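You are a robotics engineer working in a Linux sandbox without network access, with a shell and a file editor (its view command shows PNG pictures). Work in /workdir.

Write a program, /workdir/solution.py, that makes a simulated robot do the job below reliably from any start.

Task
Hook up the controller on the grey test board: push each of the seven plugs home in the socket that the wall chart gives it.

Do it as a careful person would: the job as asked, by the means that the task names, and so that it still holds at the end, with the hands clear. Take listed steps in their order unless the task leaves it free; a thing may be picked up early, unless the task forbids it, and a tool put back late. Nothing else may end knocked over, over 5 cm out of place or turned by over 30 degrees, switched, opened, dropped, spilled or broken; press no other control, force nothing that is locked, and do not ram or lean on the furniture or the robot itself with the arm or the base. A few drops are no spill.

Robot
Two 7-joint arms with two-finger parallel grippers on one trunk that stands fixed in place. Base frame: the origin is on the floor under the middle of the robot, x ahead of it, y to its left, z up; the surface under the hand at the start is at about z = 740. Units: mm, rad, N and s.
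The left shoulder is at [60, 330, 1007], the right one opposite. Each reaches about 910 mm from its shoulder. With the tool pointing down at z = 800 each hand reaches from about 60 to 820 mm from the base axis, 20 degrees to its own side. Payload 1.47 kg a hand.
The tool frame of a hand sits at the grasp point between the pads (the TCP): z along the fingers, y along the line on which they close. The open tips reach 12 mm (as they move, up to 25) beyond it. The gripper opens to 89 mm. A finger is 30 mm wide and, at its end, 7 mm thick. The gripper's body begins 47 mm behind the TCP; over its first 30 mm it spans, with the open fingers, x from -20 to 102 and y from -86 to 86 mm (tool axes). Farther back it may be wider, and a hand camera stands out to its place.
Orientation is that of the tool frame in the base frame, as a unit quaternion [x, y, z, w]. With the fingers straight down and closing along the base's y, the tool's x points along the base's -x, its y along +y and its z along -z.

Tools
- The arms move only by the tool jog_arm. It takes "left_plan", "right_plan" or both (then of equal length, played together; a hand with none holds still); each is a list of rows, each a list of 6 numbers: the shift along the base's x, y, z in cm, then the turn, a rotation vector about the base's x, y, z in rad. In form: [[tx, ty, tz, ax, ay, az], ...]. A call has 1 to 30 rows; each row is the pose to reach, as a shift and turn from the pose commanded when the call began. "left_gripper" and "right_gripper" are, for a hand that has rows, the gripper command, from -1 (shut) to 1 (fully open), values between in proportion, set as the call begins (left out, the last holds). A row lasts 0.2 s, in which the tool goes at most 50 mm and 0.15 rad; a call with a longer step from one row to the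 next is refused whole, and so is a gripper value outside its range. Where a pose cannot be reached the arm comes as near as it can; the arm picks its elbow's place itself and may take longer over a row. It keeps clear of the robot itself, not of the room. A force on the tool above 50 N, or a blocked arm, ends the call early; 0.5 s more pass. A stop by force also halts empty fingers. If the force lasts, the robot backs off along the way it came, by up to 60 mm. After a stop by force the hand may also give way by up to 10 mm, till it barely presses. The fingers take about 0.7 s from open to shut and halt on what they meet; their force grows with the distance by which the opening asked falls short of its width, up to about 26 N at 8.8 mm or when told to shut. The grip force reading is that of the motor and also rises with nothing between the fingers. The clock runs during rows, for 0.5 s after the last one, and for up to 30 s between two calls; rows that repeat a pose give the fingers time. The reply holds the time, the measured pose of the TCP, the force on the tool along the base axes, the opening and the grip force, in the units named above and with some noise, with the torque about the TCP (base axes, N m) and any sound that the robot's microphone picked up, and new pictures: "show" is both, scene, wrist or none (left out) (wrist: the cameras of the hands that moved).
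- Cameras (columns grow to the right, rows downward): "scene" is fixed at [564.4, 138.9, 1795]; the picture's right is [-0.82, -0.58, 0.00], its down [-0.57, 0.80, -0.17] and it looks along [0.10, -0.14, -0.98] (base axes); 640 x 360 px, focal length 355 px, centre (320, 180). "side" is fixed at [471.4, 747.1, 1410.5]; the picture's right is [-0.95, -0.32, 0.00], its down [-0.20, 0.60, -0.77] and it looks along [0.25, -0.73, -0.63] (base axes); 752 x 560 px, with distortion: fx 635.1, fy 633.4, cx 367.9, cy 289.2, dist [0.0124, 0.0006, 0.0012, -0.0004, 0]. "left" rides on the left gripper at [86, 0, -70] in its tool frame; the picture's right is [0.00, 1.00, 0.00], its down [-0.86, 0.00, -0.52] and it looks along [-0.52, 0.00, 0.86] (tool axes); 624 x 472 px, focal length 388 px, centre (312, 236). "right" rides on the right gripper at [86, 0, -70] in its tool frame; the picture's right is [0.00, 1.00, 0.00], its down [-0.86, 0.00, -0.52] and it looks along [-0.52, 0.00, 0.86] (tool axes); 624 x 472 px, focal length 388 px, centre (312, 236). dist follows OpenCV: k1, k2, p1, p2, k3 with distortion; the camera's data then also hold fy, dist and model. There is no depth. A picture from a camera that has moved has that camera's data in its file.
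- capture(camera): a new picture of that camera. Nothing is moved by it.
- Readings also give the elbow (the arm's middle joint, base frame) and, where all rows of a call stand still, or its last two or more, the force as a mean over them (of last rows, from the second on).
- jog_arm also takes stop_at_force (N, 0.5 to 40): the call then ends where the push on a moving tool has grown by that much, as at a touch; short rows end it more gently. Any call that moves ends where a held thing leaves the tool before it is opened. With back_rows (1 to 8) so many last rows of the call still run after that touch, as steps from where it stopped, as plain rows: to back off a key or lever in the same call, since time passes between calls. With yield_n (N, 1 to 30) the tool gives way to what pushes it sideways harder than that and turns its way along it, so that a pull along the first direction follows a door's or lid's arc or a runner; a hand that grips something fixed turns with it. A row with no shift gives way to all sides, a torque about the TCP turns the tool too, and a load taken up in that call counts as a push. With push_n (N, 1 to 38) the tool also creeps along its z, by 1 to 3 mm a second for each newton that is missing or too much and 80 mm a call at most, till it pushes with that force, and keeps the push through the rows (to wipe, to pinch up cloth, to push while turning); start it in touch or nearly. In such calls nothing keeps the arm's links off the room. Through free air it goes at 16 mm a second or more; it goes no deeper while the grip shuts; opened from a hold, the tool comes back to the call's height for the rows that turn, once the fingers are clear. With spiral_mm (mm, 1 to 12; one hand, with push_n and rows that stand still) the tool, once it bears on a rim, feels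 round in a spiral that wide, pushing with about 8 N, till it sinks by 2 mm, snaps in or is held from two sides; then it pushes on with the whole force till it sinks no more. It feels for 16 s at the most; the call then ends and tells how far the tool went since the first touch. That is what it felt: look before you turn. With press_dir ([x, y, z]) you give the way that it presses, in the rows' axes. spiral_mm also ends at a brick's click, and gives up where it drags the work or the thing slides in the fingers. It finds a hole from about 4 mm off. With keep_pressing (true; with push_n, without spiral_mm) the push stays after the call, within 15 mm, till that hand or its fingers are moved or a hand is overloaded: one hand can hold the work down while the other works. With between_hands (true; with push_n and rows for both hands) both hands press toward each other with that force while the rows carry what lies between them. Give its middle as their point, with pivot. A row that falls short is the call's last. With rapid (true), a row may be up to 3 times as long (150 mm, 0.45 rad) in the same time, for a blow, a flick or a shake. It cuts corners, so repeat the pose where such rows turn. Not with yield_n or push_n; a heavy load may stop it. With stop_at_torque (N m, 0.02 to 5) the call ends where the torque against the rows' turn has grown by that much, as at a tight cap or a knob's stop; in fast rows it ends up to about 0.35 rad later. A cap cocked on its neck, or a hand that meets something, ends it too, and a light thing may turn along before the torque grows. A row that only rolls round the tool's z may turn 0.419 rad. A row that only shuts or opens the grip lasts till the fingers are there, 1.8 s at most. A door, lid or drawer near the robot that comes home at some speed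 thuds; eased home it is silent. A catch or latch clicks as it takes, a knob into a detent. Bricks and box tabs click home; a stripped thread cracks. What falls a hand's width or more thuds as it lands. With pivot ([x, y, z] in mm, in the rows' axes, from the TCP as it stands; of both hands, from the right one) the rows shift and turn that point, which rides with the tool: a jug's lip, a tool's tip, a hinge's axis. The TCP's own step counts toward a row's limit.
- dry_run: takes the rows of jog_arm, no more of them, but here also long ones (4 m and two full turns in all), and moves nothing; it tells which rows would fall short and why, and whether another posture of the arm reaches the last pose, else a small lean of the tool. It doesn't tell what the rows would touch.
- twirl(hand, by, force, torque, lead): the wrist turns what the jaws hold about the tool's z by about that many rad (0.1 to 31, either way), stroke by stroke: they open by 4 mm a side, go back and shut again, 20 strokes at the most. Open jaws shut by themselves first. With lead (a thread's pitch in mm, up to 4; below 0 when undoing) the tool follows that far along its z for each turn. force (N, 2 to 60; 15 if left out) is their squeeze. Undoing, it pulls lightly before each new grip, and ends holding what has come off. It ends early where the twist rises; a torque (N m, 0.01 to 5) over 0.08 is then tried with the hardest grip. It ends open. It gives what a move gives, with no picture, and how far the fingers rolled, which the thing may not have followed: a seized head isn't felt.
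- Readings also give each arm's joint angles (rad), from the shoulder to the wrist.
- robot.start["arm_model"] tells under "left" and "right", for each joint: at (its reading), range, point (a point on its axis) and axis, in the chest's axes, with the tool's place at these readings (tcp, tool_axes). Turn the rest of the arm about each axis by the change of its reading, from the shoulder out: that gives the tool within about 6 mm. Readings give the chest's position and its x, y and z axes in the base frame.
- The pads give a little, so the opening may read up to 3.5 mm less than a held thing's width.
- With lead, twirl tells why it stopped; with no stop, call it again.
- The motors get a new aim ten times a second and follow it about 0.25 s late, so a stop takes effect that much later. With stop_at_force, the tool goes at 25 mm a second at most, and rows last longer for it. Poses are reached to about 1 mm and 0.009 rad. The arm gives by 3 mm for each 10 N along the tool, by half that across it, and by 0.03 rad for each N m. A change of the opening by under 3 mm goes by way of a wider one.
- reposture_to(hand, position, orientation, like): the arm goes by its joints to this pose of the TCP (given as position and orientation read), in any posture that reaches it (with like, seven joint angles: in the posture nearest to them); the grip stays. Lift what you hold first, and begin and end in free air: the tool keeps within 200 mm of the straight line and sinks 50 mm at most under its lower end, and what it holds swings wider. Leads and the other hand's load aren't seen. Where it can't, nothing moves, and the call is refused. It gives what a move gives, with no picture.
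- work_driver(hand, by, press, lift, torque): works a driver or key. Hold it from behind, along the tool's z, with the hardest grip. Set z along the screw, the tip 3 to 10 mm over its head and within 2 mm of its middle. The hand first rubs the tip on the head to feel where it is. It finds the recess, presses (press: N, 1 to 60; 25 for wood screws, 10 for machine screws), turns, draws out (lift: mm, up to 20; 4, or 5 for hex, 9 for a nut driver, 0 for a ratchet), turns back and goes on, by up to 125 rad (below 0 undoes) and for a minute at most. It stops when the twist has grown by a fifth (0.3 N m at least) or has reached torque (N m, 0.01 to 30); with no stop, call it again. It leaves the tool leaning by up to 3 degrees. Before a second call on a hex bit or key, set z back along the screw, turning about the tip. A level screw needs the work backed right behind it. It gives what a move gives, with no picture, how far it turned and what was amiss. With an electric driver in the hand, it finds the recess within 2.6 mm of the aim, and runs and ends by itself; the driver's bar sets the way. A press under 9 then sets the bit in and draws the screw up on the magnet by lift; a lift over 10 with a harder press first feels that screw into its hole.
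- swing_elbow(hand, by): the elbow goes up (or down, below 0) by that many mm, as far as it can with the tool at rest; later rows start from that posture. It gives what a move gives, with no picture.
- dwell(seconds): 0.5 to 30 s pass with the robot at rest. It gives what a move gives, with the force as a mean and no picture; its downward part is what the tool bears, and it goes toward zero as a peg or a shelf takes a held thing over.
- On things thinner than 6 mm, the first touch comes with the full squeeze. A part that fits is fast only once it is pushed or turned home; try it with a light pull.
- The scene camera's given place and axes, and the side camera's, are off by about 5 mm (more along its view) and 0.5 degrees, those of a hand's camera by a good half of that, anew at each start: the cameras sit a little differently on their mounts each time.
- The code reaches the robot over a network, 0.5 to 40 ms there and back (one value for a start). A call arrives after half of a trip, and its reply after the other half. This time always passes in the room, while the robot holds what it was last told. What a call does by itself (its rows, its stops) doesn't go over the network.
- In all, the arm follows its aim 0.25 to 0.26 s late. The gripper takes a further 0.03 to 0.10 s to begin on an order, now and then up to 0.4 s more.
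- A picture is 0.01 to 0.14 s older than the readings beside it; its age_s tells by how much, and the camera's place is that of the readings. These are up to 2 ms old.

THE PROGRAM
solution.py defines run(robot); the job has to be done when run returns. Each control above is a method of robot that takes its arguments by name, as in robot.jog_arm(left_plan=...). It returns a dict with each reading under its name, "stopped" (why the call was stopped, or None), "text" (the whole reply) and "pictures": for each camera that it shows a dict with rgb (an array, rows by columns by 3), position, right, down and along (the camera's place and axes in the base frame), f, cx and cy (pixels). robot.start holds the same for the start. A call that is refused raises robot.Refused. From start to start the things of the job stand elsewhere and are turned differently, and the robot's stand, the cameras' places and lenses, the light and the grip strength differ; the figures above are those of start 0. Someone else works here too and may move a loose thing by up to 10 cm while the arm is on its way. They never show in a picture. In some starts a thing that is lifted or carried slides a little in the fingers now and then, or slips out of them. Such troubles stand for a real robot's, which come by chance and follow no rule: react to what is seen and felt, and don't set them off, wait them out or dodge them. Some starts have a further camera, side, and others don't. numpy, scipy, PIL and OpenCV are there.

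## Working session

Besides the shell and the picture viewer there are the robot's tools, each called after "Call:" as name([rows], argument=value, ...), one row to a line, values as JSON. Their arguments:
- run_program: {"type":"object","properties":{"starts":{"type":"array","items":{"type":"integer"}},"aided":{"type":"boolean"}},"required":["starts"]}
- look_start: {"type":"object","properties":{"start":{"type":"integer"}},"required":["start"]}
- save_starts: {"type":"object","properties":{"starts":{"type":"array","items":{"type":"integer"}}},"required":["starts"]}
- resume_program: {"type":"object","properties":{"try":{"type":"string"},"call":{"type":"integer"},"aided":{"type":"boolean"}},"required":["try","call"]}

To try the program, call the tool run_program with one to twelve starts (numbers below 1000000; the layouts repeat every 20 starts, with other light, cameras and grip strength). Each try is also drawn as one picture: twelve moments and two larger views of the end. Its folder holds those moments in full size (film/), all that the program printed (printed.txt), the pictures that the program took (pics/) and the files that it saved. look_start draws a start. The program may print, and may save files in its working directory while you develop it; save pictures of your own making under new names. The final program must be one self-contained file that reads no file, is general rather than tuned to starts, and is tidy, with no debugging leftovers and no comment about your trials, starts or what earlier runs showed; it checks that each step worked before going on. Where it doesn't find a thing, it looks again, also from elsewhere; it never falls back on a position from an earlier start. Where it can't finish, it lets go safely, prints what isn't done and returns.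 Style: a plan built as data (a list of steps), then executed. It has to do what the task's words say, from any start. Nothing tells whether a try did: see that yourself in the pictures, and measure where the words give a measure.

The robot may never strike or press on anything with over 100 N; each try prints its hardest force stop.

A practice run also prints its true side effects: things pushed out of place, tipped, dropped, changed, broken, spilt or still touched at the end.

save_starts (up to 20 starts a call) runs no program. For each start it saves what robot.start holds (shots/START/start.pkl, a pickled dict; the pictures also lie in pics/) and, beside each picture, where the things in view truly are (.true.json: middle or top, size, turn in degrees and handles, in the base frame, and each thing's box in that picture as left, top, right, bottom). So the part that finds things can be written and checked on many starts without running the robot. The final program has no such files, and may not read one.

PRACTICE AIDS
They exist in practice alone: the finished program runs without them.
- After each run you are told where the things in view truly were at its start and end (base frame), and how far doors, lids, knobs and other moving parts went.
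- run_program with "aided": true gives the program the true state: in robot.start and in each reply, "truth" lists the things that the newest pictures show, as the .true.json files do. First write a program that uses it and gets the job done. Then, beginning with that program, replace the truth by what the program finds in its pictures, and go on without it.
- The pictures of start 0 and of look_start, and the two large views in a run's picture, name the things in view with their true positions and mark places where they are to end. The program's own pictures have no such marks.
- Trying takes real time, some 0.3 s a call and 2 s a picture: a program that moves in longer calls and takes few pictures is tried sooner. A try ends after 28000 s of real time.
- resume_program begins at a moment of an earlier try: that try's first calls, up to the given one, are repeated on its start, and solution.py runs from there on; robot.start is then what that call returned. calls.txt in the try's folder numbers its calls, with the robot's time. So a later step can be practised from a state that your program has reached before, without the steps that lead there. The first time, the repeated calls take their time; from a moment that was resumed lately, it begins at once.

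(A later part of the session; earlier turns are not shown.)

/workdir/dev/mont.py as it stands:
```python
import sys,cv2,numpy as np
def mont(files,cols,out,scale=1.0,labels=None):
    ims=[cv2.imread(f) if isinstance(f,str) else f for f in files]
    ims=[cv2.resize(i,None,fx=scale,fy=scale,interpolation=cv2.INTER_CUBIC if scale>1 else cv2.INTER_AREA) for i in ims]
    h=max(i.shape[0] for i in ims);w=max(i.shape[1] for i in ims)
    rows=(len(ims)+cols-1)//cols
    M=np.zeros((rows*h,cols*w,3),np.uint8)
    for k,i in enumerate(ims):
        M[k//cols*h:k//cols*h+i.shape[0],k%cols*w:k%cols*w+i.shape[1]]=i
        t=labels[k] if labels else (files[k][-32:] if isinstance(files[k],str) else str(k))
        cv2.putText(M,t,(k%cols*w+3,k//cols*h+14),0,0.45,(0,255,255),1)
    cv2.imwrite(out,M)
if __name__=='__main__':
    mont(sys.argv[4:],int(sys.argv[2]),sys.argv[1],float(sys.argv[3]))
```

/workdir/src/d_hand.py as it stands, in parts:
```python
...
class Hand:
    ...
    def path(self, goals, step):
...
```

View /tmp/m.png

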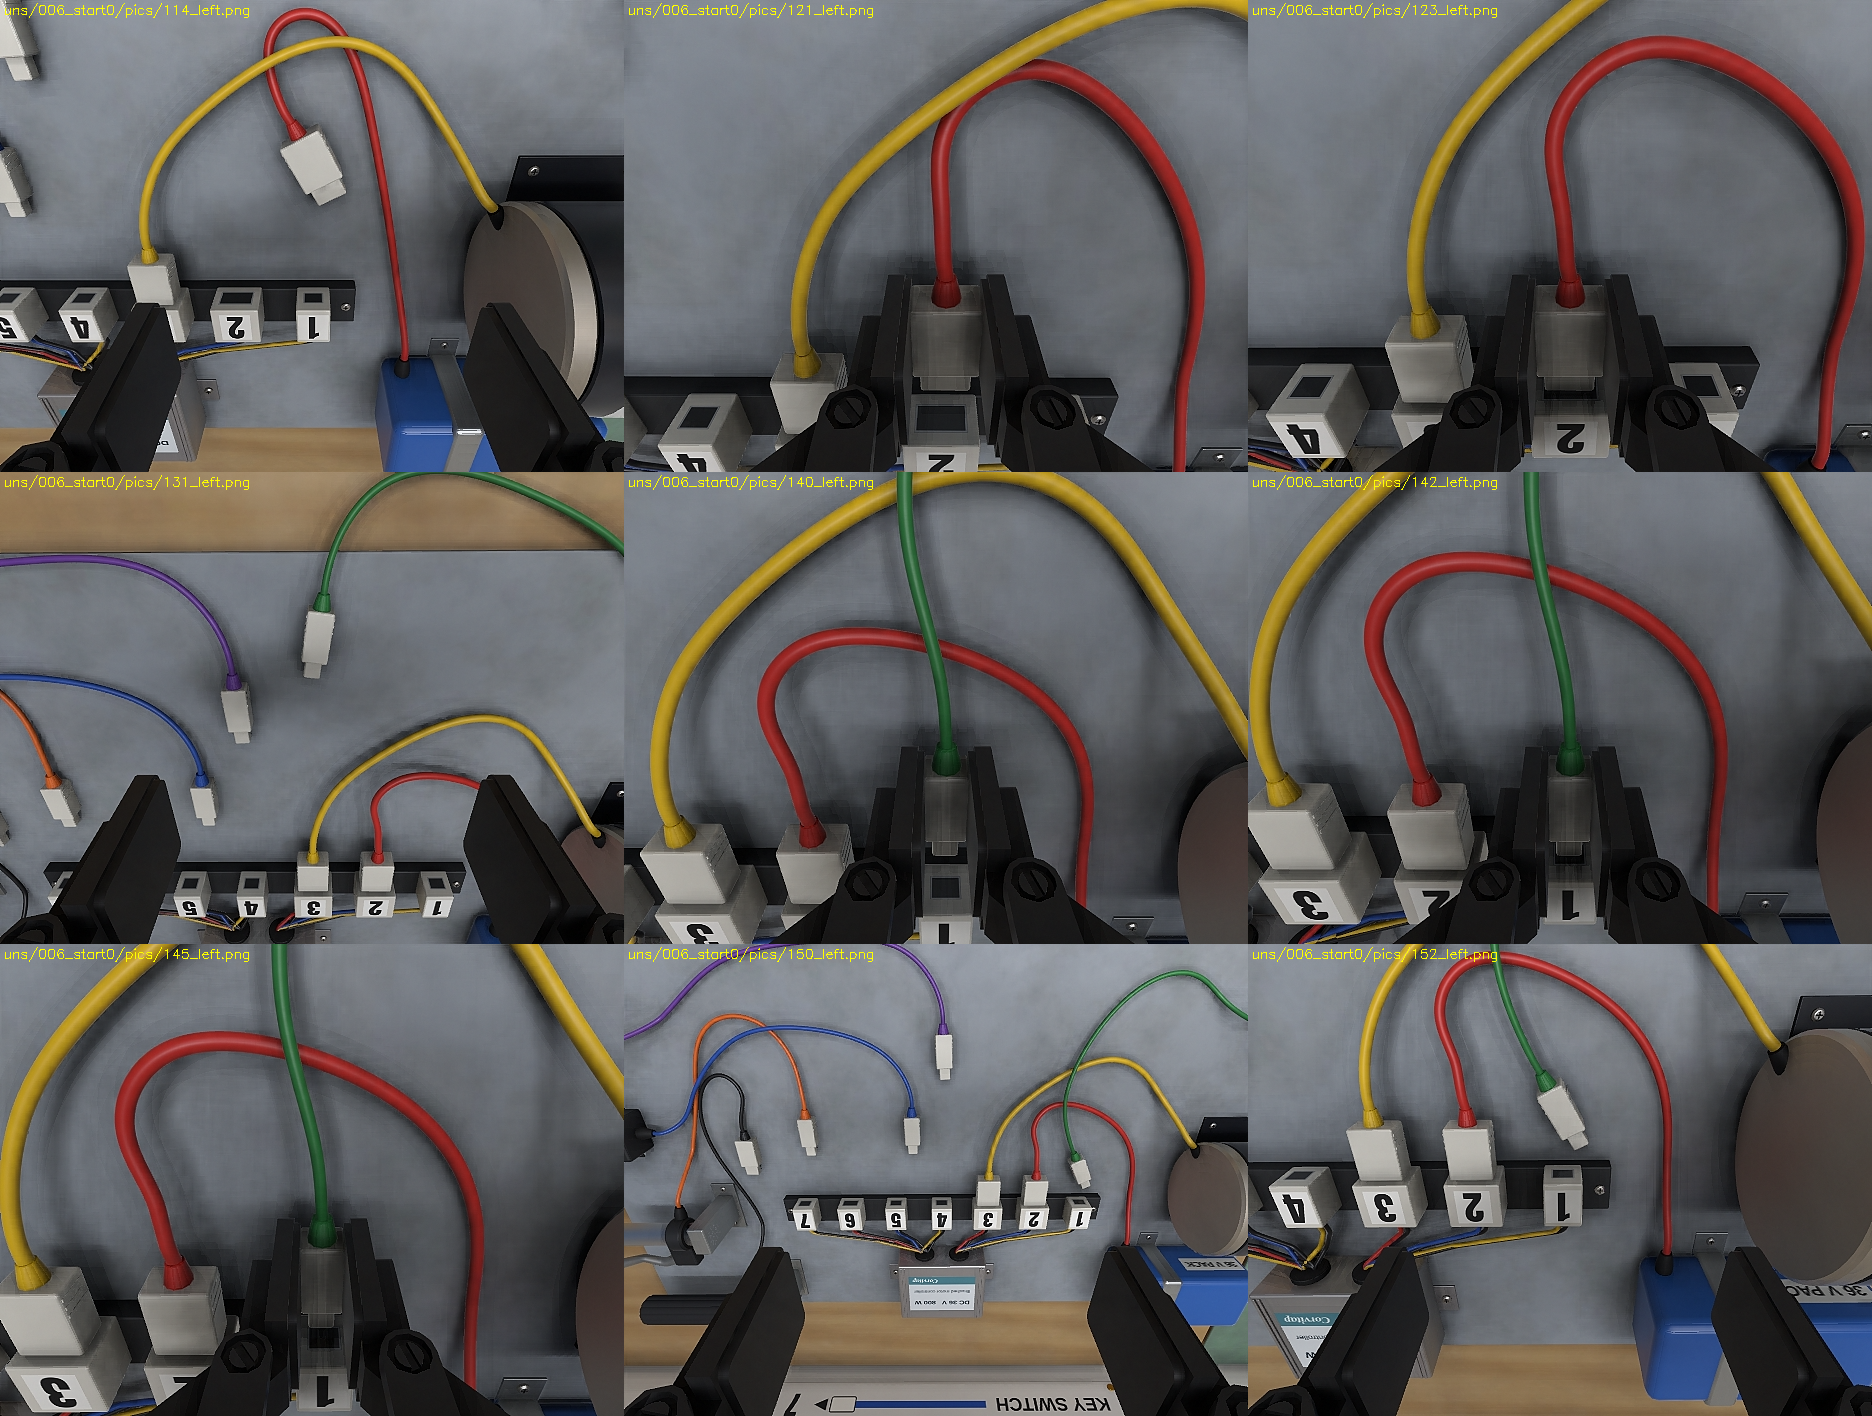

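View /tmp/m2.png

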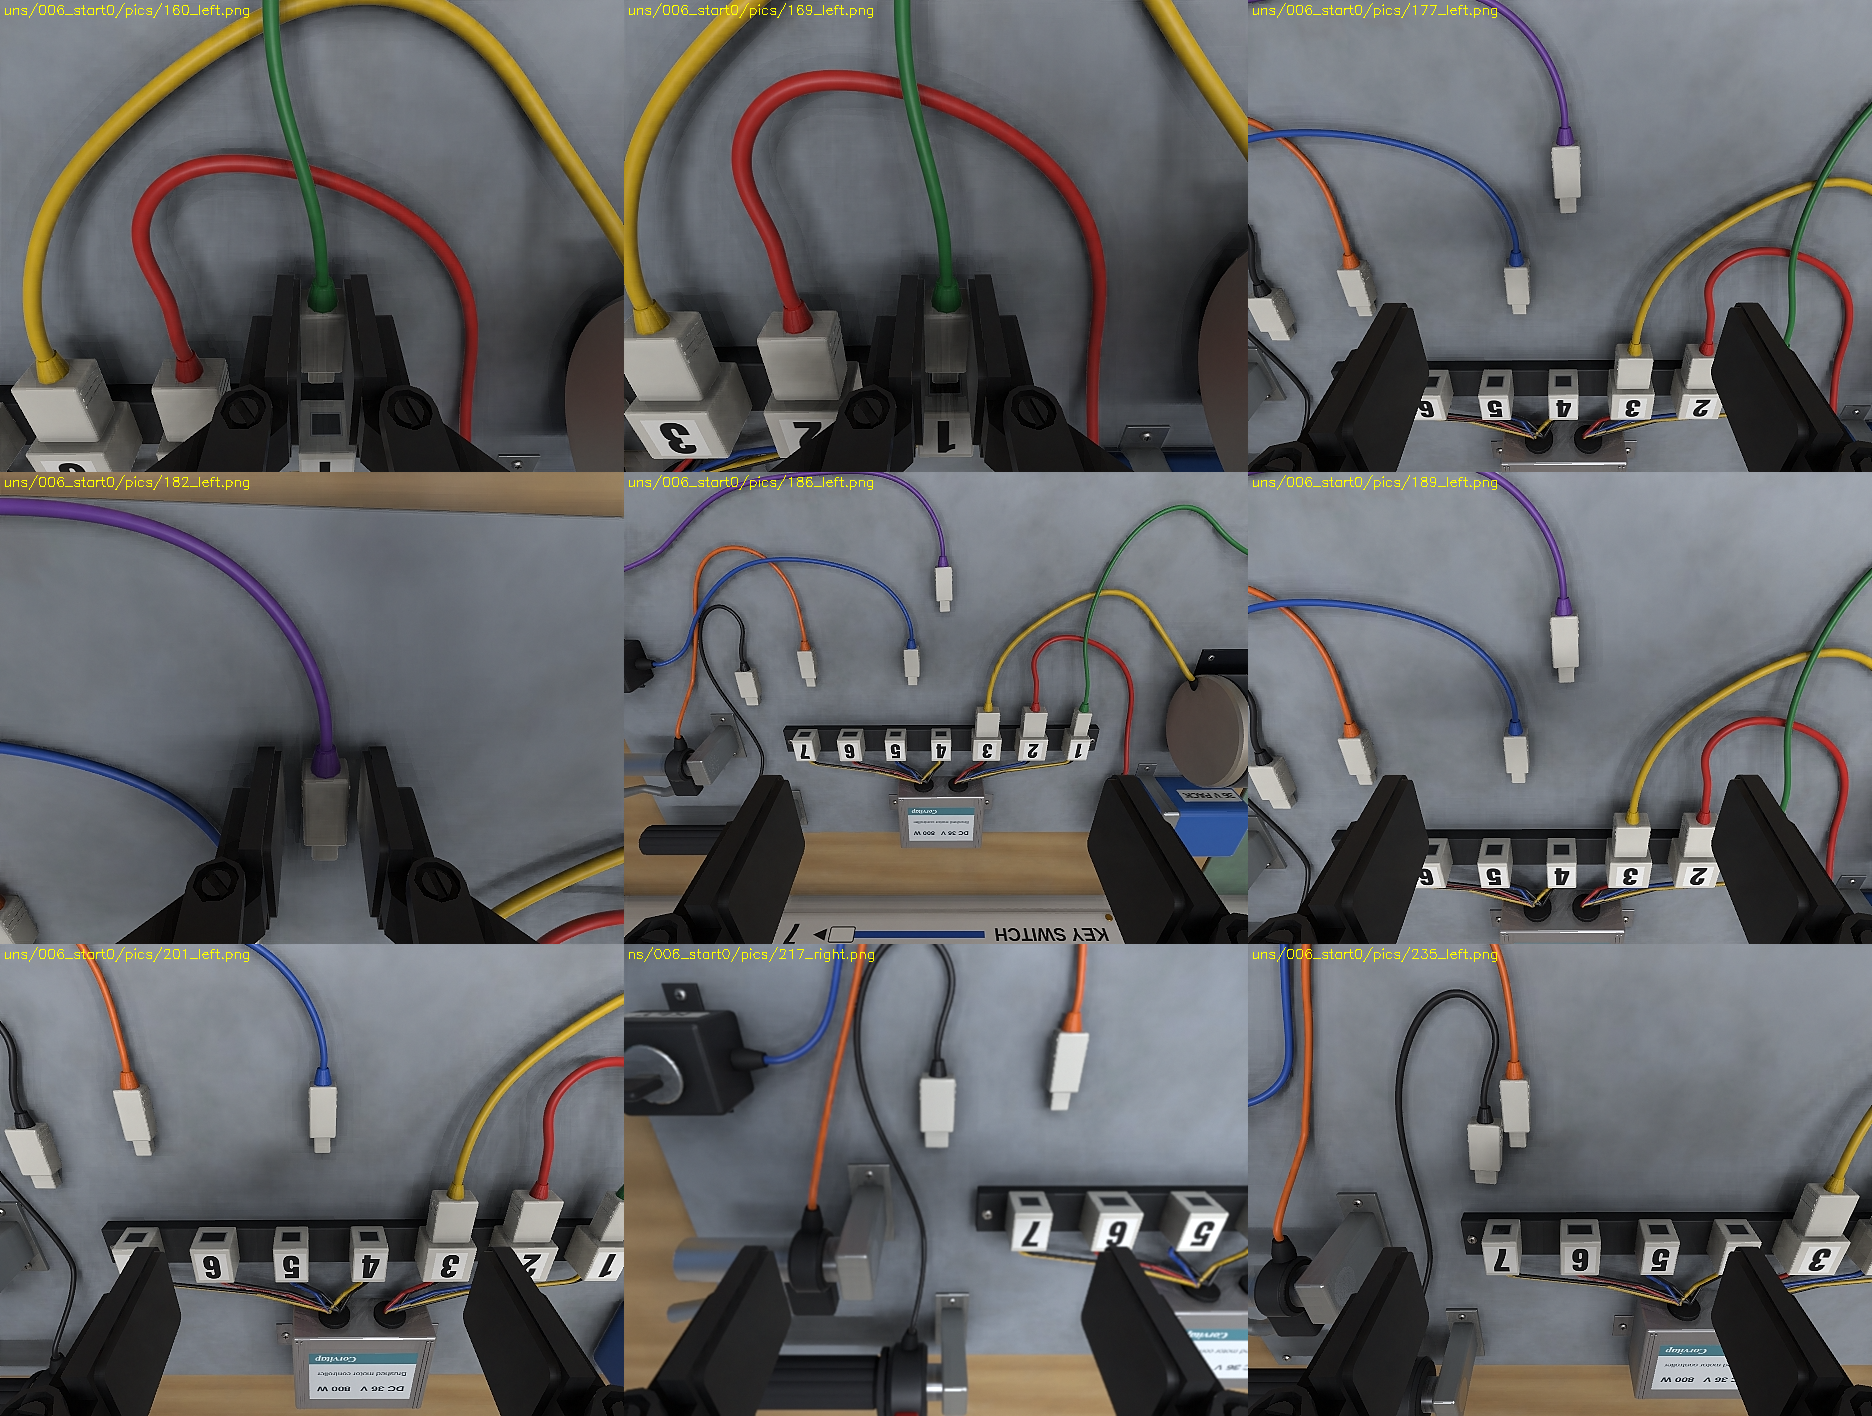

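```bash
cd /workdir && cat > dev/showlog.py <<'E'
import sys,pickle,numpy as np
from scipy.spatial.transform import Rotation as R
np.set_printoptions(precision=2,suppress=True,linewidth=220)
L=pickle.load(open(sys.argv[1]+'/log.pkl','rb'))
a,b=int(sys.argv[2]),int(sys.argv[3])
for n,tag,k,kw,r in L:
    if not a<=n<=b: continue
    h='left' if ('left_plan' in kw or kw.get('hand')=='left' or kw.get('camera')=='left') else 'right'
    if k=='capture':
        print(n,'capture',h,[(t['name'],t.get('middle'),t.get('turn')) for t in r.get('truth',[]) or [] if 'plug' in t['name'] and t['name'].split()[0] in tag]); continue
    if h+'_position' not in r: print(n,k); continue
    q=R.from_quat(r[h+'_orientation'])*R.from_quat([0,1,0,0]).inv()
    pl=kw.get(h+'_plan')
    print(n,k[:3],h[0],r['time_s'],np.array(r[h+'_position']),'rot',np.degrees(q.as_rotvec()),'F',r[h+'_wrist_force'],'T',r[h+'_ft_torque'],'gap',r[h+'_finger_gap'],r[h+'_grip_force'],'|',len(pl) if pl else '',np.array(pl[-1][:3])*10 if pl else '',{a:(round(b,2) if isinstance(b,float) else b) for a,b in kw.items() if not a.endswith('plan') and k=='jog_arm'},(r.get('stopped') or '')[:30],r.get('heard',''))
E
python3 dev/showlog.py runs/006_start0 105 160
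```

```text
105 jog l 153.5 [679.9 132.1 813.8] rot [ 0.    0.34 -0.34] F [0.6, 0.2, 0.4] T [0.01, 0.01, -0.01] gap 31.9 0.1 | 3 [ 0.  0. 30.] {}  
106 jog l 154.8 [679.1 133.  888.3] rot [-0.11  0.   -0.23] F [0.1, 0.3, -0.2] T [0.01, 0.02, -0.04] gap 31.9 0.1 | 3 [ 0.    0.   75.02] {}  
107 jog l 156.5 [521.5  89.6 872.6] rot [-0.11  0.   -0.23] F [-0.4, -0.1, -0.2] T [0.0, 0.01, 0.01] gap 88.4 0.1 | 6 [-156.97  -42.29  -15.1 ] {'left_gripper': 1.0}  
108 capture left [('green lead plug', None, None)]
109 jog l 157.9 [503.6  89.2 870.9] rot [-0.11  0.11 -7.8 ] F [-0.5, -0.6, -0.1] T [0.03, 0.0, 0.01] gap 23.9 0.0 | 3 [-18.71  -0.38  -2.3 ] {'left_gripper': -0.46}  
110 jog l 159.2 [503.   89.5 789.8] rot [-0.11  0.23 -7.68] F [0.0, 0.5, 0.8] T [0.02, 0.01, 0.04] gap 23.9 0.0 | 4 [  0.   0. -80.] {}  
111 jog l 159.9 [504.9  89.4 791.5] rot [-0.11  0.11 -7.68] F [-0.1, -0.4, 1.1] T [-0.01, -0.04, -0.01] gap 23.9 0.0 | 1 [1.   0.07 0.88] {}  
112 jog l 162.3 [504.1  89.3 770.7] rot [-0.11  0.11 -7.68] F [-0.1, 0.2, -0.7] T [-0.02, 0.01, 0.01] gap 23.9 0.1 | 9 [ -1.    -0.07 -20.88] {'stop_at_force': 4}  
113 jog l 163.8 [504.1  89.3 770.8] rot [-0.11  0.11 -7.68] F [0.2, 0.0, 0.1] T [-0.02, -0.04, 0.04] gap 14.1 26.1 | 3 [0. 0. 0.] {'left_gripper': -1.0}  
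114 jog l 167.9 [648.3 178.2 784.4] rot [-0.11  0.   -0.23] F [-0.8, -0.2, -0.4] T [-0.02, 0.0, 0.03] gap 14.1 25.6 | 18 [144.32  88.65  13.88] {}  
115 capture left [('green lead plug', None, None)]
116 jog l 169.4 [667.3 178.4 785.1] rot [-0.11  0.   -0.23] F [-0.3, -1.5, 0.1] T [0.01, 0.01, 0.04] gap 14.1 25.7 | 4 [18.8   0.21  0.  ] {}  
117 capture left [('green lead plug', None, None)]
118 jog l 172.7 [670.6 177.2 782.3] rot [ 0.11  1.6  -0.34] F [-2.7, 0.7, 0.4] T [0.03, 0.02, -0.01] gap 14.1 26.0 | 20 [24.   -0.04  0.  ] {'stop_at_force': 22} stopped in row 13 (left hand): 
119 jog l 175.0 [666.5 177.4 781.7] rot [ 0.11  1.49 -0.34] F [1.0, -0.9, 0.3] T [-0.01, 0.01, -0.01] gap 14.1 25.6 | 9 [-5.    0.01  0.  ] {'stop_at_force': 4}  
120 capture left [('green lead plug', None, None)]
121 jog l 176.4 [666.5 177.4 781.7] rot [ 0.11  1.49 -0.34] F [-0.1, -0.2, -0.5] T [0.02, 0.01, -0.02] gap 23.9 0.0 | 3 [0. 0. 0.] {'left_gripper': -0.46}  
122 jog l 177.7 [666.3 177.7 886.5] rot [ 0.    1.49 -0.34] F [0.4, -0.7, 0.5] T [-0.01, 0.02, 0.02] gap 23.9 0.1 | 3 [  0.     0.   103.52] {}  
123 jog l 179.8 [ 566.5   40.  1018.5] rot [-0.11  1.26 -0.34] F [0.5, -0.6, 0.7] T [0.0, -0.01, 0.01] gap 88.9 0.0 | 8 [-100.12 -138.08  130.9 ] {'left_gripper': 1.0}  
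124 capture left [('green lead plug', None, None)]
125 jog l 183.1 [684.1 180.2 868.4] rot [ 0.    1.38 -0.23] F [0.2, -0.3, -0.3] T [0.01, 0.0, -0.01] gap 88.9 0.0 | 8 [ 115.71  139.27 -146.  ] {'left_gripper': 1.0}  
126 capture left [('green lead plug', None, None)]
127 jog l 185.0 [664.9 174.5 867.6] rot [-0.35  1.39 26.82] F [0.5, -0.7, -0.2] T [0.02, -0.01, 0.01] gap 23.4 0.1 | 5 [-16.95  -4.4   -2.3 ] {'left_gripper': -0.46}  
128 jog l 186.3 [664.6 174.1 788.4] rot [-0.35  1.39 26.82] F [0.3, -0.7, 0.6] T [-0.01, 0.0, -0.01] gap 23.4 0.0 | 4 [  0.   0. -80.] {}  
129 jog l 187.0 [664.4 175.6 790.3] rot [-0.35  1.39 26.82] F [0.2, 0.5, -0.3] T [-0.02, -0.01, -0.03] gap 23.4 0.1 | 1 [-0.27  0.9   2.  ] {}  
130 jog l 190.1 [665.3 174.3 769.7] rot [-0.46  1.27 26.71] F [0.7, -0.8, 2.6] T [0.03, -0.03, -0.02] gap 23.4 0.1 | 9 [  0.27  -0.9  -22.  ] {'stop_at_force': 4}  
131 jog l 191.7 [665.3 176.  769.6] rot [-0.35  1.39 26.96] F [-0.7, 0.7, 4.3] T [0.07, -0.03, 0.02] gap 14.0 25.6 | 3 [0. 0. 0.] {'left_gripper': -1.0}  
132 jog l 194.9 [650.4 176.6 781.3] rot [ 0.11  1.49 -0.46] F [-0.8, -0.6, 0.5] T [0.02, -0.02, -0.01] gap 14.0 26.0 | 10 [-14.77   3.01  12.5 ] {}  
133 capture left [('green lead plug', None, None)]
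134 jog l 196.6 [670.4 177.4 780.6] rot [ 0.11  1.49 -0.46] F [-0.1, 0.5, -0.3] T [0.0, 0.0, -0.01] gap 14.0 26.1 | 5 [20.5   0.11  0.  ] {}  
135 jog l 197.4 [670.1 177.3 782.1] rot [ 0.11  1.49 -0.46] F [0.0, -0.1, 0.7] T [-0.03, 0.04, 0.02] gap 14.0 25.5 | 1 [-0.33  0.76  2.  ] {}  
136 jog l 198.1 [670.4 178.7 783.3] rot [ 0.    1.49 -0.46] F [0.0, -1.1, 0.1] T [0.02, 0.01, -0.04] gap 14.0 25.7 | 1 [-0.09  0.84  1.04] {}  
137 jog l 198.8 [669.4 178.  783. ] rot [ 0.11  1.49 -0.46] F [0.2, -0.2, 0.5] T [-0.01, -0.02, -0.01] gap 14.0 26.4 | 1 [-0.33 -0.28  0.08] {}  
138 jog l 199.6 [670.6 178.7 784.5] rot [ 0.    1.49 -0.46] F [0.3, -0.1, -0.6] T [-0.03, 0.02, -0.04] gap 14.0 25.8 | 1 [0.47 0.28 0.32] {}  
139 jog l 200.3 [669.3 177.7 782.9] rot [ 0.11  1.49 -0.46] F [0.0, -0.1, -0.6] T [0.04, -0.02, 0.03] gap 14.0 26.5 | 1 [-0.49 -0.28 -0.88] {}  
140 jog l 201.1 [670.2 178.6 783. ] rot [ 0.    1.49 -0.46] F [0.0, 0.4, -0.2] T [0.02, -0.01, 0.01] gap 14.0 25.9 | 1 [0.55 0.52 0.4 ] {}  
141 capture left [('green lead plug', None, None)]
142 jog l 204.9 [681.6 178.5 784.6] rot [ 0.11  2.06 -0.46] F [-5.2, 0.0, 3.9] T [0.0, -0.06, 0.05] gap 14.0 25.8 | 20 [24.   -0.04  0.  ] {'stop_at_force': 22} stopped in row 16 (left hand): snap
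143 jog l 206.8 [681.3 178.5 784.3] rot [ 0.    1.26 -0.46] F [0.1, -0.4, 0.7] T [-0.02, -0.09, 0.0] gap 14.0 26.3 | 9 [-5.    0.01  0.  ] {'stop_at_force': 4} stopped in row 7 (left hand):  
144 jog l 208.2 [681.  178.9 783.9] rot [ 0.    1.26 -0.46] F [-0.3, -0.5, -0.6] T [0.01, -0.02, 0.01] gap 24.0 0.1 | 3 [0. 0. 0.] {'left_gripper': -0.46}  
145 jog l 209.3 [681.2 179.7 813.2] rot [ 0.    1.26 -0.46] F [-0.4, 0.3, 0.2] T [0.03, 0.0, 0.0] gap 24.0 0.1 | 3 [ 0.  0. 30.] {}  
146 jog l 210.6 [682.6 178.5 885.8] rot [ 0.    1.26 -0.46] F [1.1, -0.3, 0.7] T [0.0, 0.0, -0.03] gap 24.0 0.2 | 3 [ 0.    0.   71.93] {}  
147 jog l 212.5 [566.2  42.3 869.2] rot [ 0.    1.26 -0.34] F [-0.3, -0.1, 0.3] T [0.05, -0.01, 0.01] gap 88.9 0.0 | 7 [-113.62 -137.35  -15.1 ] {'left_gripper': 1.0}  
148 capture left [('purple lead plug', None, None)]
149 jog l 214.2 [548.9  40.6 867.4] rot [0.   1.49 1.95] F [0.2, 0.2, -0.5] T [0.03, 0.05, -0.01] gap 24.3 0.1 | 2 [-19.29  -0.53  -2.3 ] {'left_gripper': -0.46}  
150 jog l 215.5 [549.7  41.  788. ] rot [0.   1.49 1.95] F [-0.4, -0.2, -0.5] T [0.02, -0.03, 0.0] gap 24.7 0.1 | 4 [  0.   0. -80.] {}  
151 jog l 216.2 [548.2  42.6 789.4] rot [0.   1.49 1.95] F [-0.6, -0.5, -0.5] T [-0.01, -0.03, -0.02] gap 24.7 0.1 | 1 [-0.97  1.03  2.  ] {}  
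152 jog l 218.8 [548.8  41.6 769.5] rot [0.   1.49 1.95] F [-1.0, -0.7, 0.3] T [-0.04, -0.03, -0.02] gap 24.3 0.1 | 9 [  0.97  -1.03 -22.  ] {'stop_at_force': 4} stopped in row 9 (left hand):  
153 capture left [('purple lead plug', None, None)]
154 jog l 220.0 [548.8  41.5 769.6] rot [0.   1.49 1.95] F [0.7, 0.3, -0.5] T [0.02, 0.0, 0.0] gap 24.3 0.0 | 3 [0. 0. 0.] {'left_gripper': -0.45}  
155 jog l 221.5 [545.9  41.5 886.1] rot [0.   1.49 1.95] F [0.1, 0.1, -0.5] T [0.01, 0.02, 0.02] gap 24.8 0.0 | 4 [  0.    0.  117.4] {}  
156 jog l 223.2 [ 563.5   39.7 1017.8] rot [-0.11  1.38 -0.23] F [0.3, 0.6, -0.6] T [0.0, -0.03, -0.04] gap 88.8 0.0 | 5 [ 17.02  -1.93 130.9 ] {'left_gripper': 1.0}  
157 capture left [('purple lead plug', None, None)]
158 jog l 225.7 [566.1  43.2 872.4] rot [ 0.    1.38 -0.23] F [0.1, -0.4, -0.3] T [0.0, 0.02, 0.03] gap 88.8 0.0 | 6 [   2.36    2.62 -146.  ] {'left_gripper': 1.0}  
159 capture left [('purple lead plug', None, None)]
160 jog l 227.4 [547.9  41.7 870.4] rot [-0.11  1.37  2.06] F [-0.2, -0.6, 0.6] T [0.02, 0.0, 0.01] gap 23.7 0.0 | 2 [-19.12  -0.68  -2.3 ] {'left_gripper': -0.46}  
```

```bash
cd /workdir && python3 - <<'E'
import cv2,sys
sys.path.insert(0,'dev')
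from mont import mont
fs=['098','102','121','123','140','142','145','160','169']
ims=[cv2.imread(f'runs/006_start0/pics/{f}_left.png')[260:472,250:400] for f in fs]
import numpy as np
ims=[np.clip((i/255.)**0.7*255*1.2,0,255).astype('uint8') for i in ims]
mont(ims,5,'/tmp/m.png',2.6,fs)
E
```

```text
(no output)
```

View /tmp/m.png

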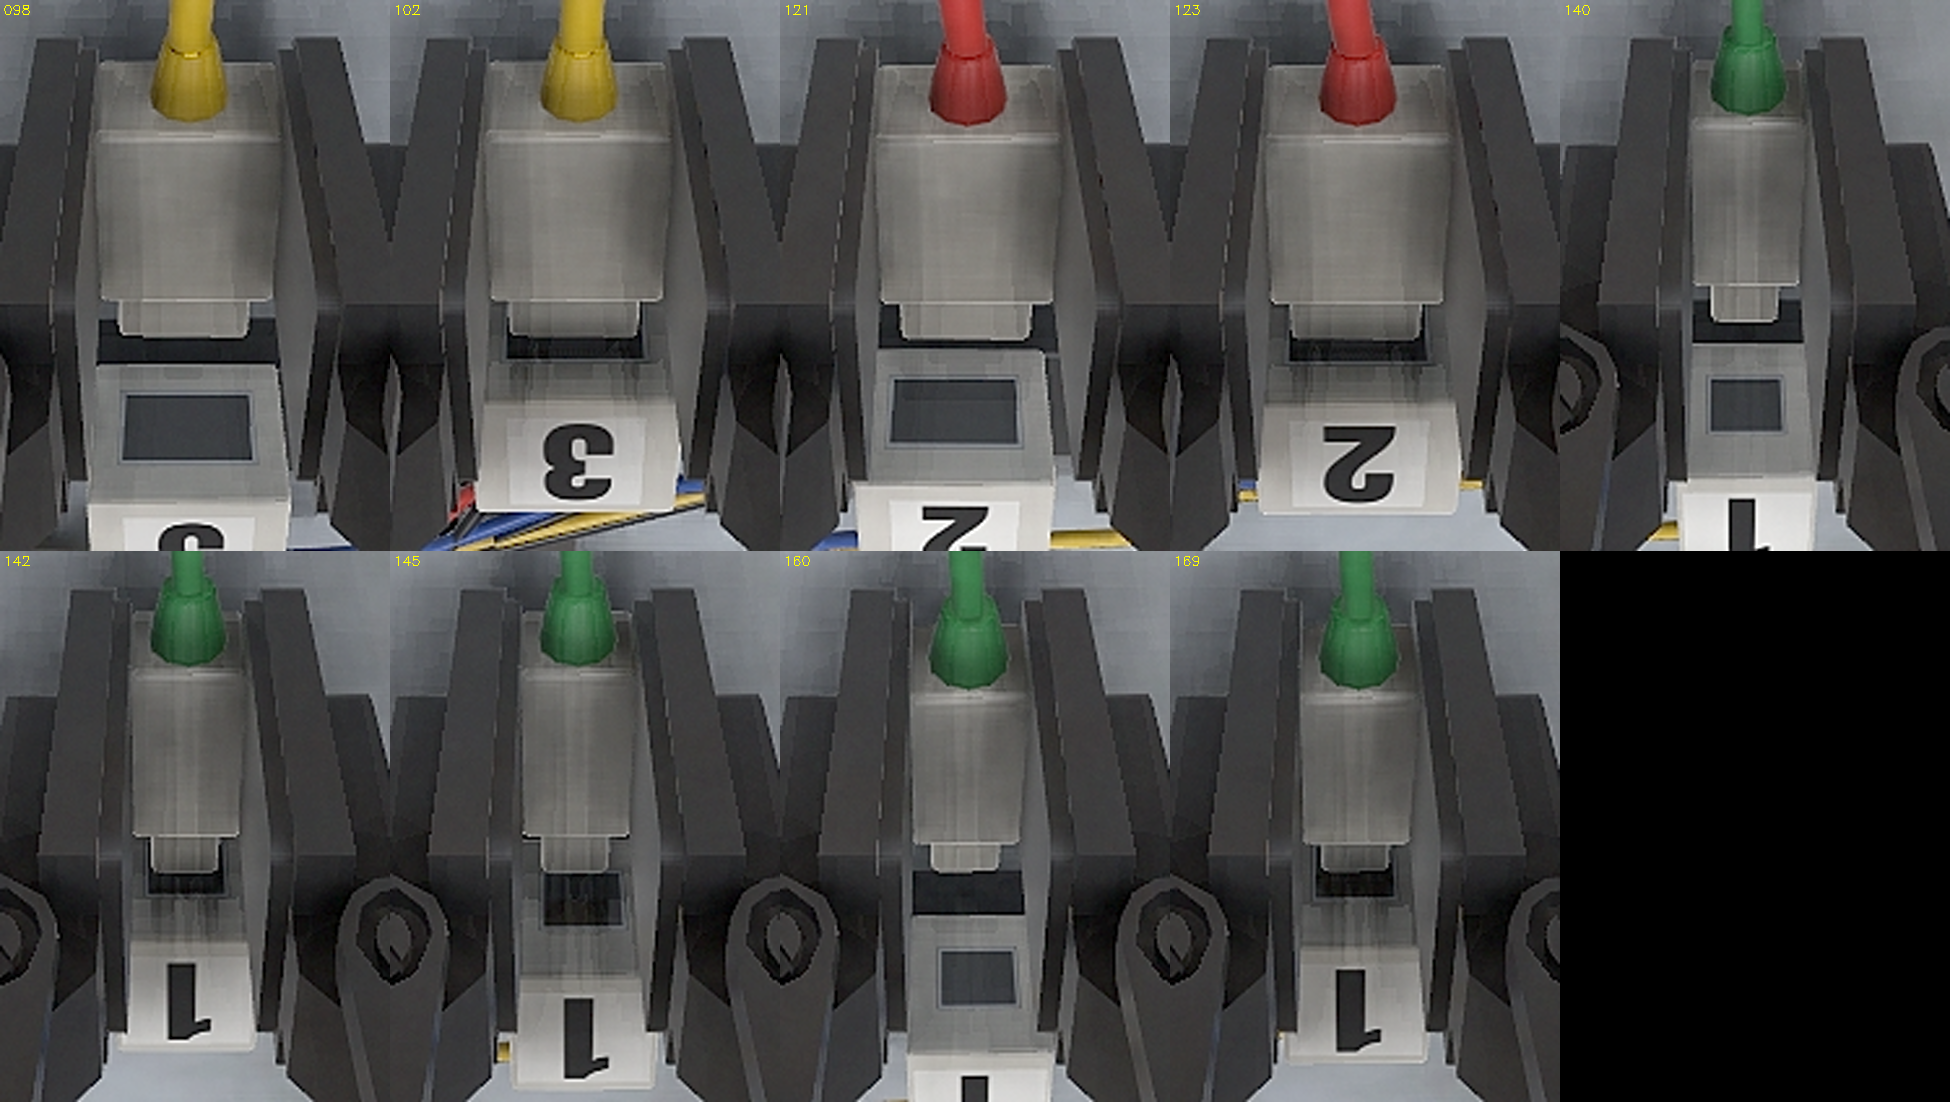

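```bash
cd /workdir && ls runs/006_start0/pics/*.png | tail -22 | xargs -n1 basename | tr '\n' ' '; python3 dev/mont.py /tmp/m.png 3 1.0 $(ls runs/006_start0/pics/*.png | tail -22 | sed -n '1p;4p;8p;13p;15p;16p;18p;20p;22p')
```

```text
189_left.png 201_left.png 217_right.png 235_left.png 239_left.png 244_left.png 246_left.png 251_left.png 255_left.png 262_right.png 266_right.png 271_right.png 273_right.png 277_right.png 281_right.png 283_right.png 290_right.png 292_right.png 300_right.png 307_right.png 312_right.png 320_right.png 
```

View /tmp/m.png

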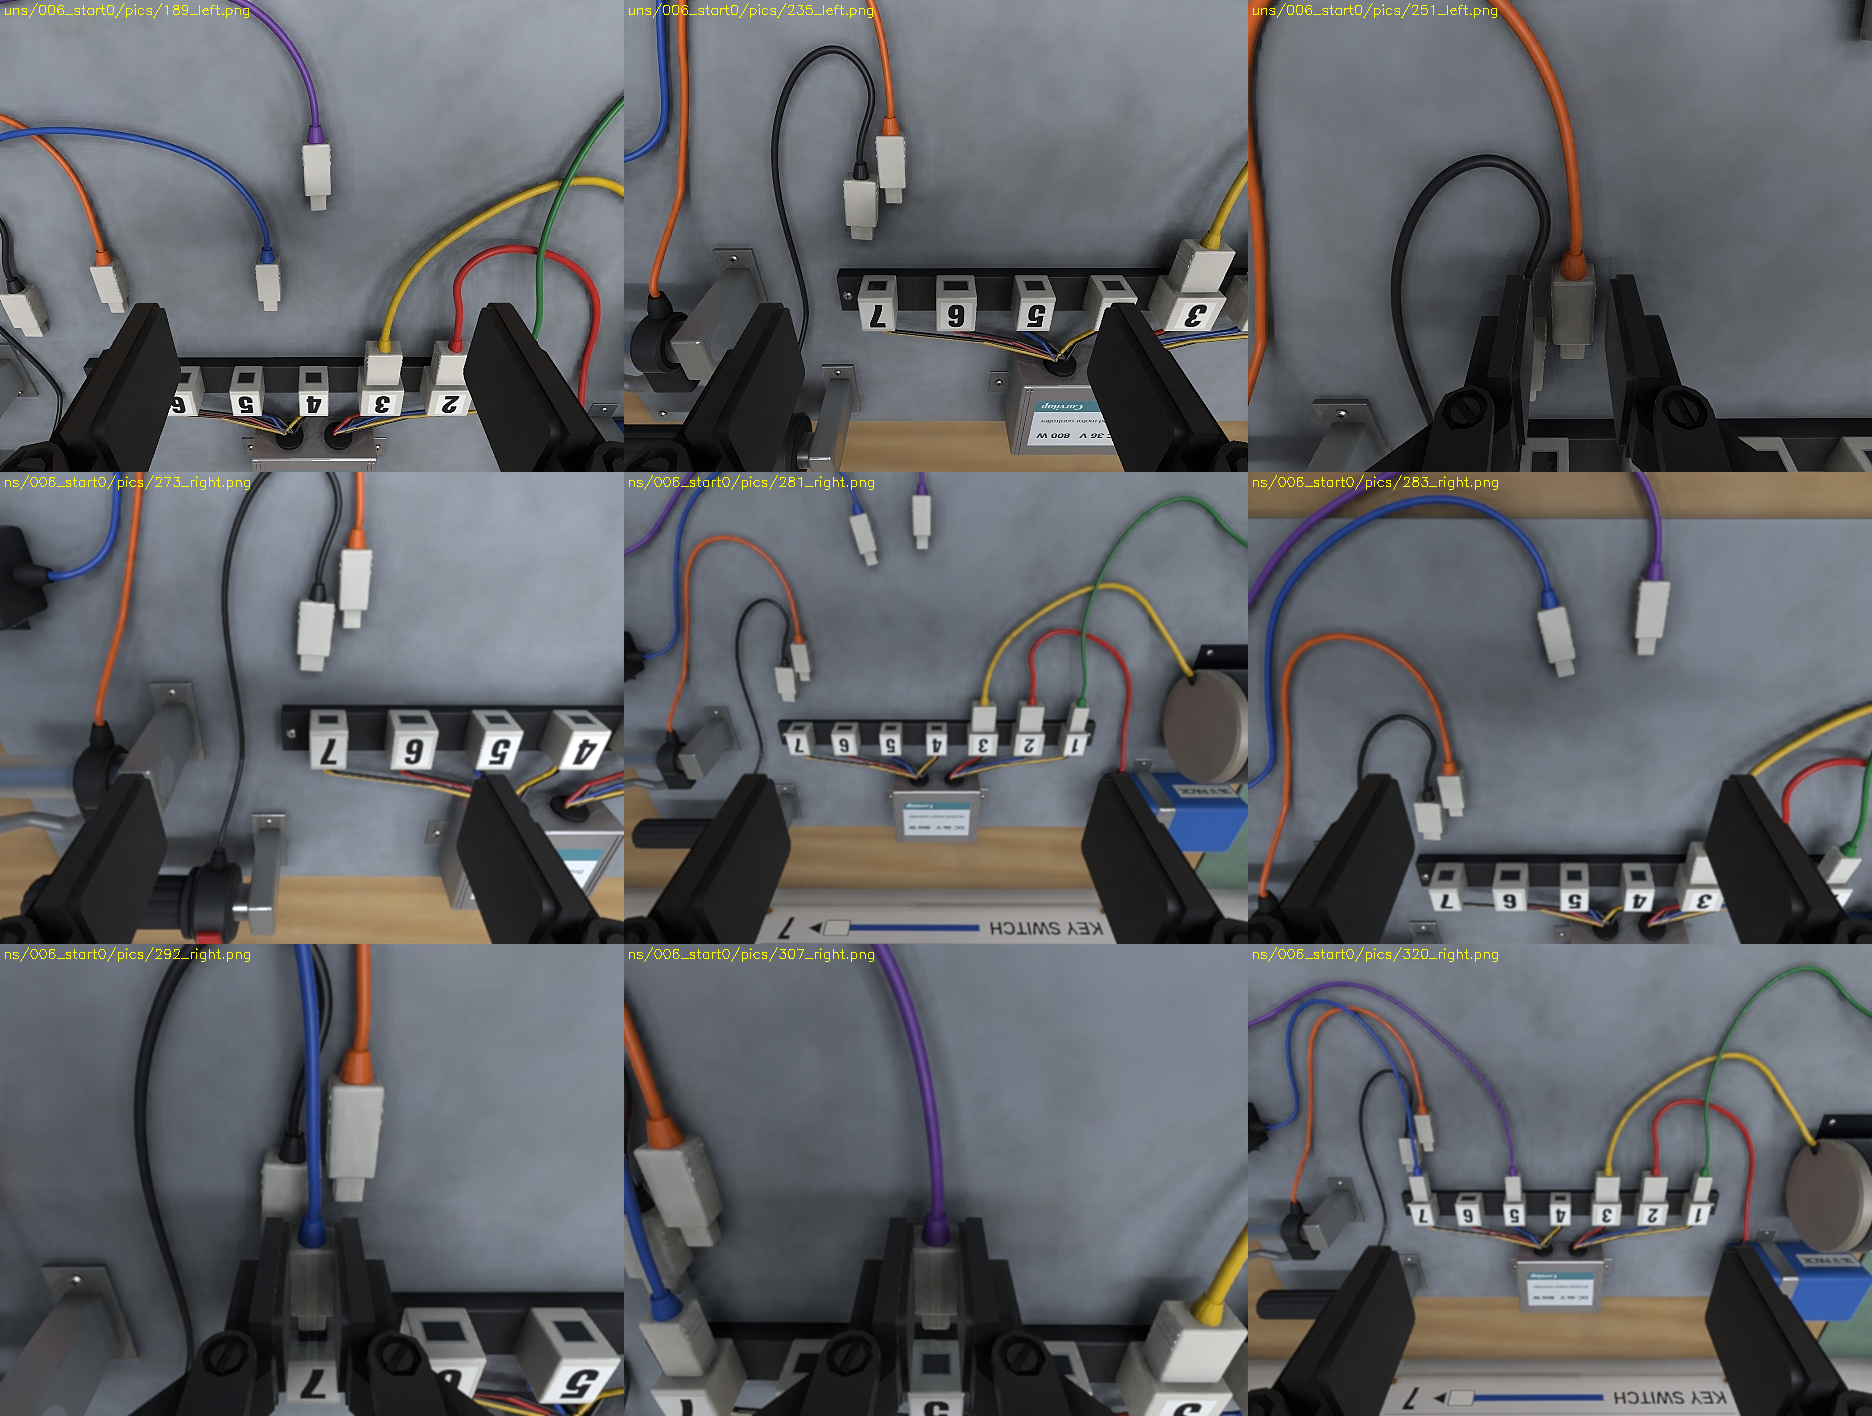

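```bash
cd /workdir && ls shots/0 shots/0/pics; python3 - <<'E'
import json,glob
t=json.load(open(glob.glob('shots/0/pics/*scene.true.json')[0]))
print(type(t)); 
for x in (t if isinstance(t,list) else t['things']):
    if 'lead' in x['name'] or 'socket' in x['name']: print(x)
E
python3 -c "import matplotlib; print(matplotlib.__version__)"; nproc; free -g
```

```text
shots/0:
pics
start.pkl

shots/0/pics:
000_left.json
000_left.png
000_left.true.json
000_right.json
000_right.png
000_right.true.json
000_scene.json
000_scene.png
000_scene.true.json
000_side.json
000_side.png
000_side.true.json
<class 'dict'>
{'name': 'red lead', 'centre': [625.0, 239.0, 749.0], 'corners': [[539.0, 224.0, 748.0], [754.0, 240.0, 762.0], [754.0, 240.0, 762.0], [542.0, 250.0, 746.0]], 'top_z': 762.0, 'box': [241, 234, 306, 281]}
{'name': 'red lead plug', 'centre': [601.0, 217.0, 751.0], 'size': [22.0, 14.0, 38.0], 'yaw': -88.0, 'tilt': 90, 'foot_top_z': [744.0, 758.0], 'box': [282, 253, 298, 266]}
{'name': 'yellow lead', 'centre': [562.0, 212.0, 751.0], 'corners': [[533.0, 174.0, 746.0], [601.0, 135.0, 751.0], [633.0, 267.0, 774.0], [536.0, 252.0, 747.0]], 'top_z': 774.0, 'box': [269, 235, 319, 284]}
{'name': 'yellow lead plug', 'centre': [625.0, 130.0, 751.0], 'size': [22.0, 14.0, 38.0], 'yaw': -101.0, 'tilt': 90, 'foot_top_z': [744.0, 758.0], 'box': [294, 222, 308, 236]}
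{'name': 'green lead', 'centre': [486.0, 192.0, 749.0], 'corners': [[471.0, 109.0, 746.0], [521.0, 88.0, 750.0], [533.0, 306.0, 774.0], [533.0, 306.0, 774.0]], 'top_z': 775.0, 'box': [289, 238, 349, 301]}
{'name': 'green lead plug', 'centre': [546.0, 85.0, 750.0], 'size': [14.0, 12.0, 38.0], 'yaw': -97.0, 'tilt': 90, 'foot_top_z': [744.0, 756.0], 'box': [326, 227, 339, 239]}
{'name': 'purple lead', 'centre': [497.0, -91.0, 750.0], 'corners': [[487.0, 23.0, 747.0], [540.0, -237.0, 780.0], [540.0, -237.0, 780.0], [533.0, 42.0, 750.0]], 'top_z': 781.0, 'box': [345, 143, 397, 228]}
{'name': 'purple lead plug', 'centre': [558.0, 43.0, 750.0], 'size': [14.0, 12.0, 38.0], 'yaw': -88.0, 'tilt': 90, 'foot_top_z': [744.0, 756.0], 'box': [331, 213, 345, 224]}
{'name': 'blue lead', 'centre': [566.0, -103.0, 749.0], 'corners': [[556.0, -9.0, 746.0], [623.0, -228.0, 758.0], [623.0, -228.0, 758.0], [605.0, 13.0, 750.0]], 'top_z': 758.0, 'box': [330, 132, 376, 205]}
{'name': 'blue lead plug', 'centre': [630.0, 13.0, 750.0], 'size': [14.0, 12.0, 38.0], 'yaw': -90.0, 'tilt': 90, 'foot_top_z': [744.0, 756.0], 'box': [317, 191, 330, 202]}
{'name': 'orange lead', 'centre': [587.0, -155.0, 752.0], 'corners': [[524.0, -125.0, 746.0], [647.0, -204.0, 751.0], [685.0, -208.0, 788.0], [606.0, -86.0, 750.0]], 'top_z': 789.0, 'box': [349, 122, 382, 183]}
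{'name': 'orange lead plug', 'centre': [631.0, -86.0, 750.0], 'size': [14.0, 12.0, 38.0], 'yaw': -90.0, 'tilt': 90, 'foot_top_z': [744.0, 756.0], 'box': [336, 164, 349, 175]}
{'name': 'black lead', 'centre': [662.0, -166.0, 751.0], 'corners': [[578.0, -171.0, 746.0], [784.0, -164.0, 782.0], [784.0, -164.0, 782.0], [578.0, -148.0, 746.0]], 'top_z': 783.0, 'box': [315, 116, 373, 163]}
{'name': 'black lead plug', 'centre': [652.0, -148.0, 750.0], 'size': [17.0, 12.0, 38.0], 'yaw': -91.0, 'tilt': 90, 'foot_top_z': [744.0, 756.0], 'box': [342, 143, 355, 154]}
2
               total        used        free      shared  buff/cache   available
Mem:               3           0           3           0           0           3
Swap:              0           0           0Traceback (most recent call last):
  File "<string>", line 1, in <module>
    import matplotlib; print(matplotlib.__version__)
    ^^^^^^^^^^^^^^^^^
ModuleNotFoundError: No module named 'matplotlib'
```

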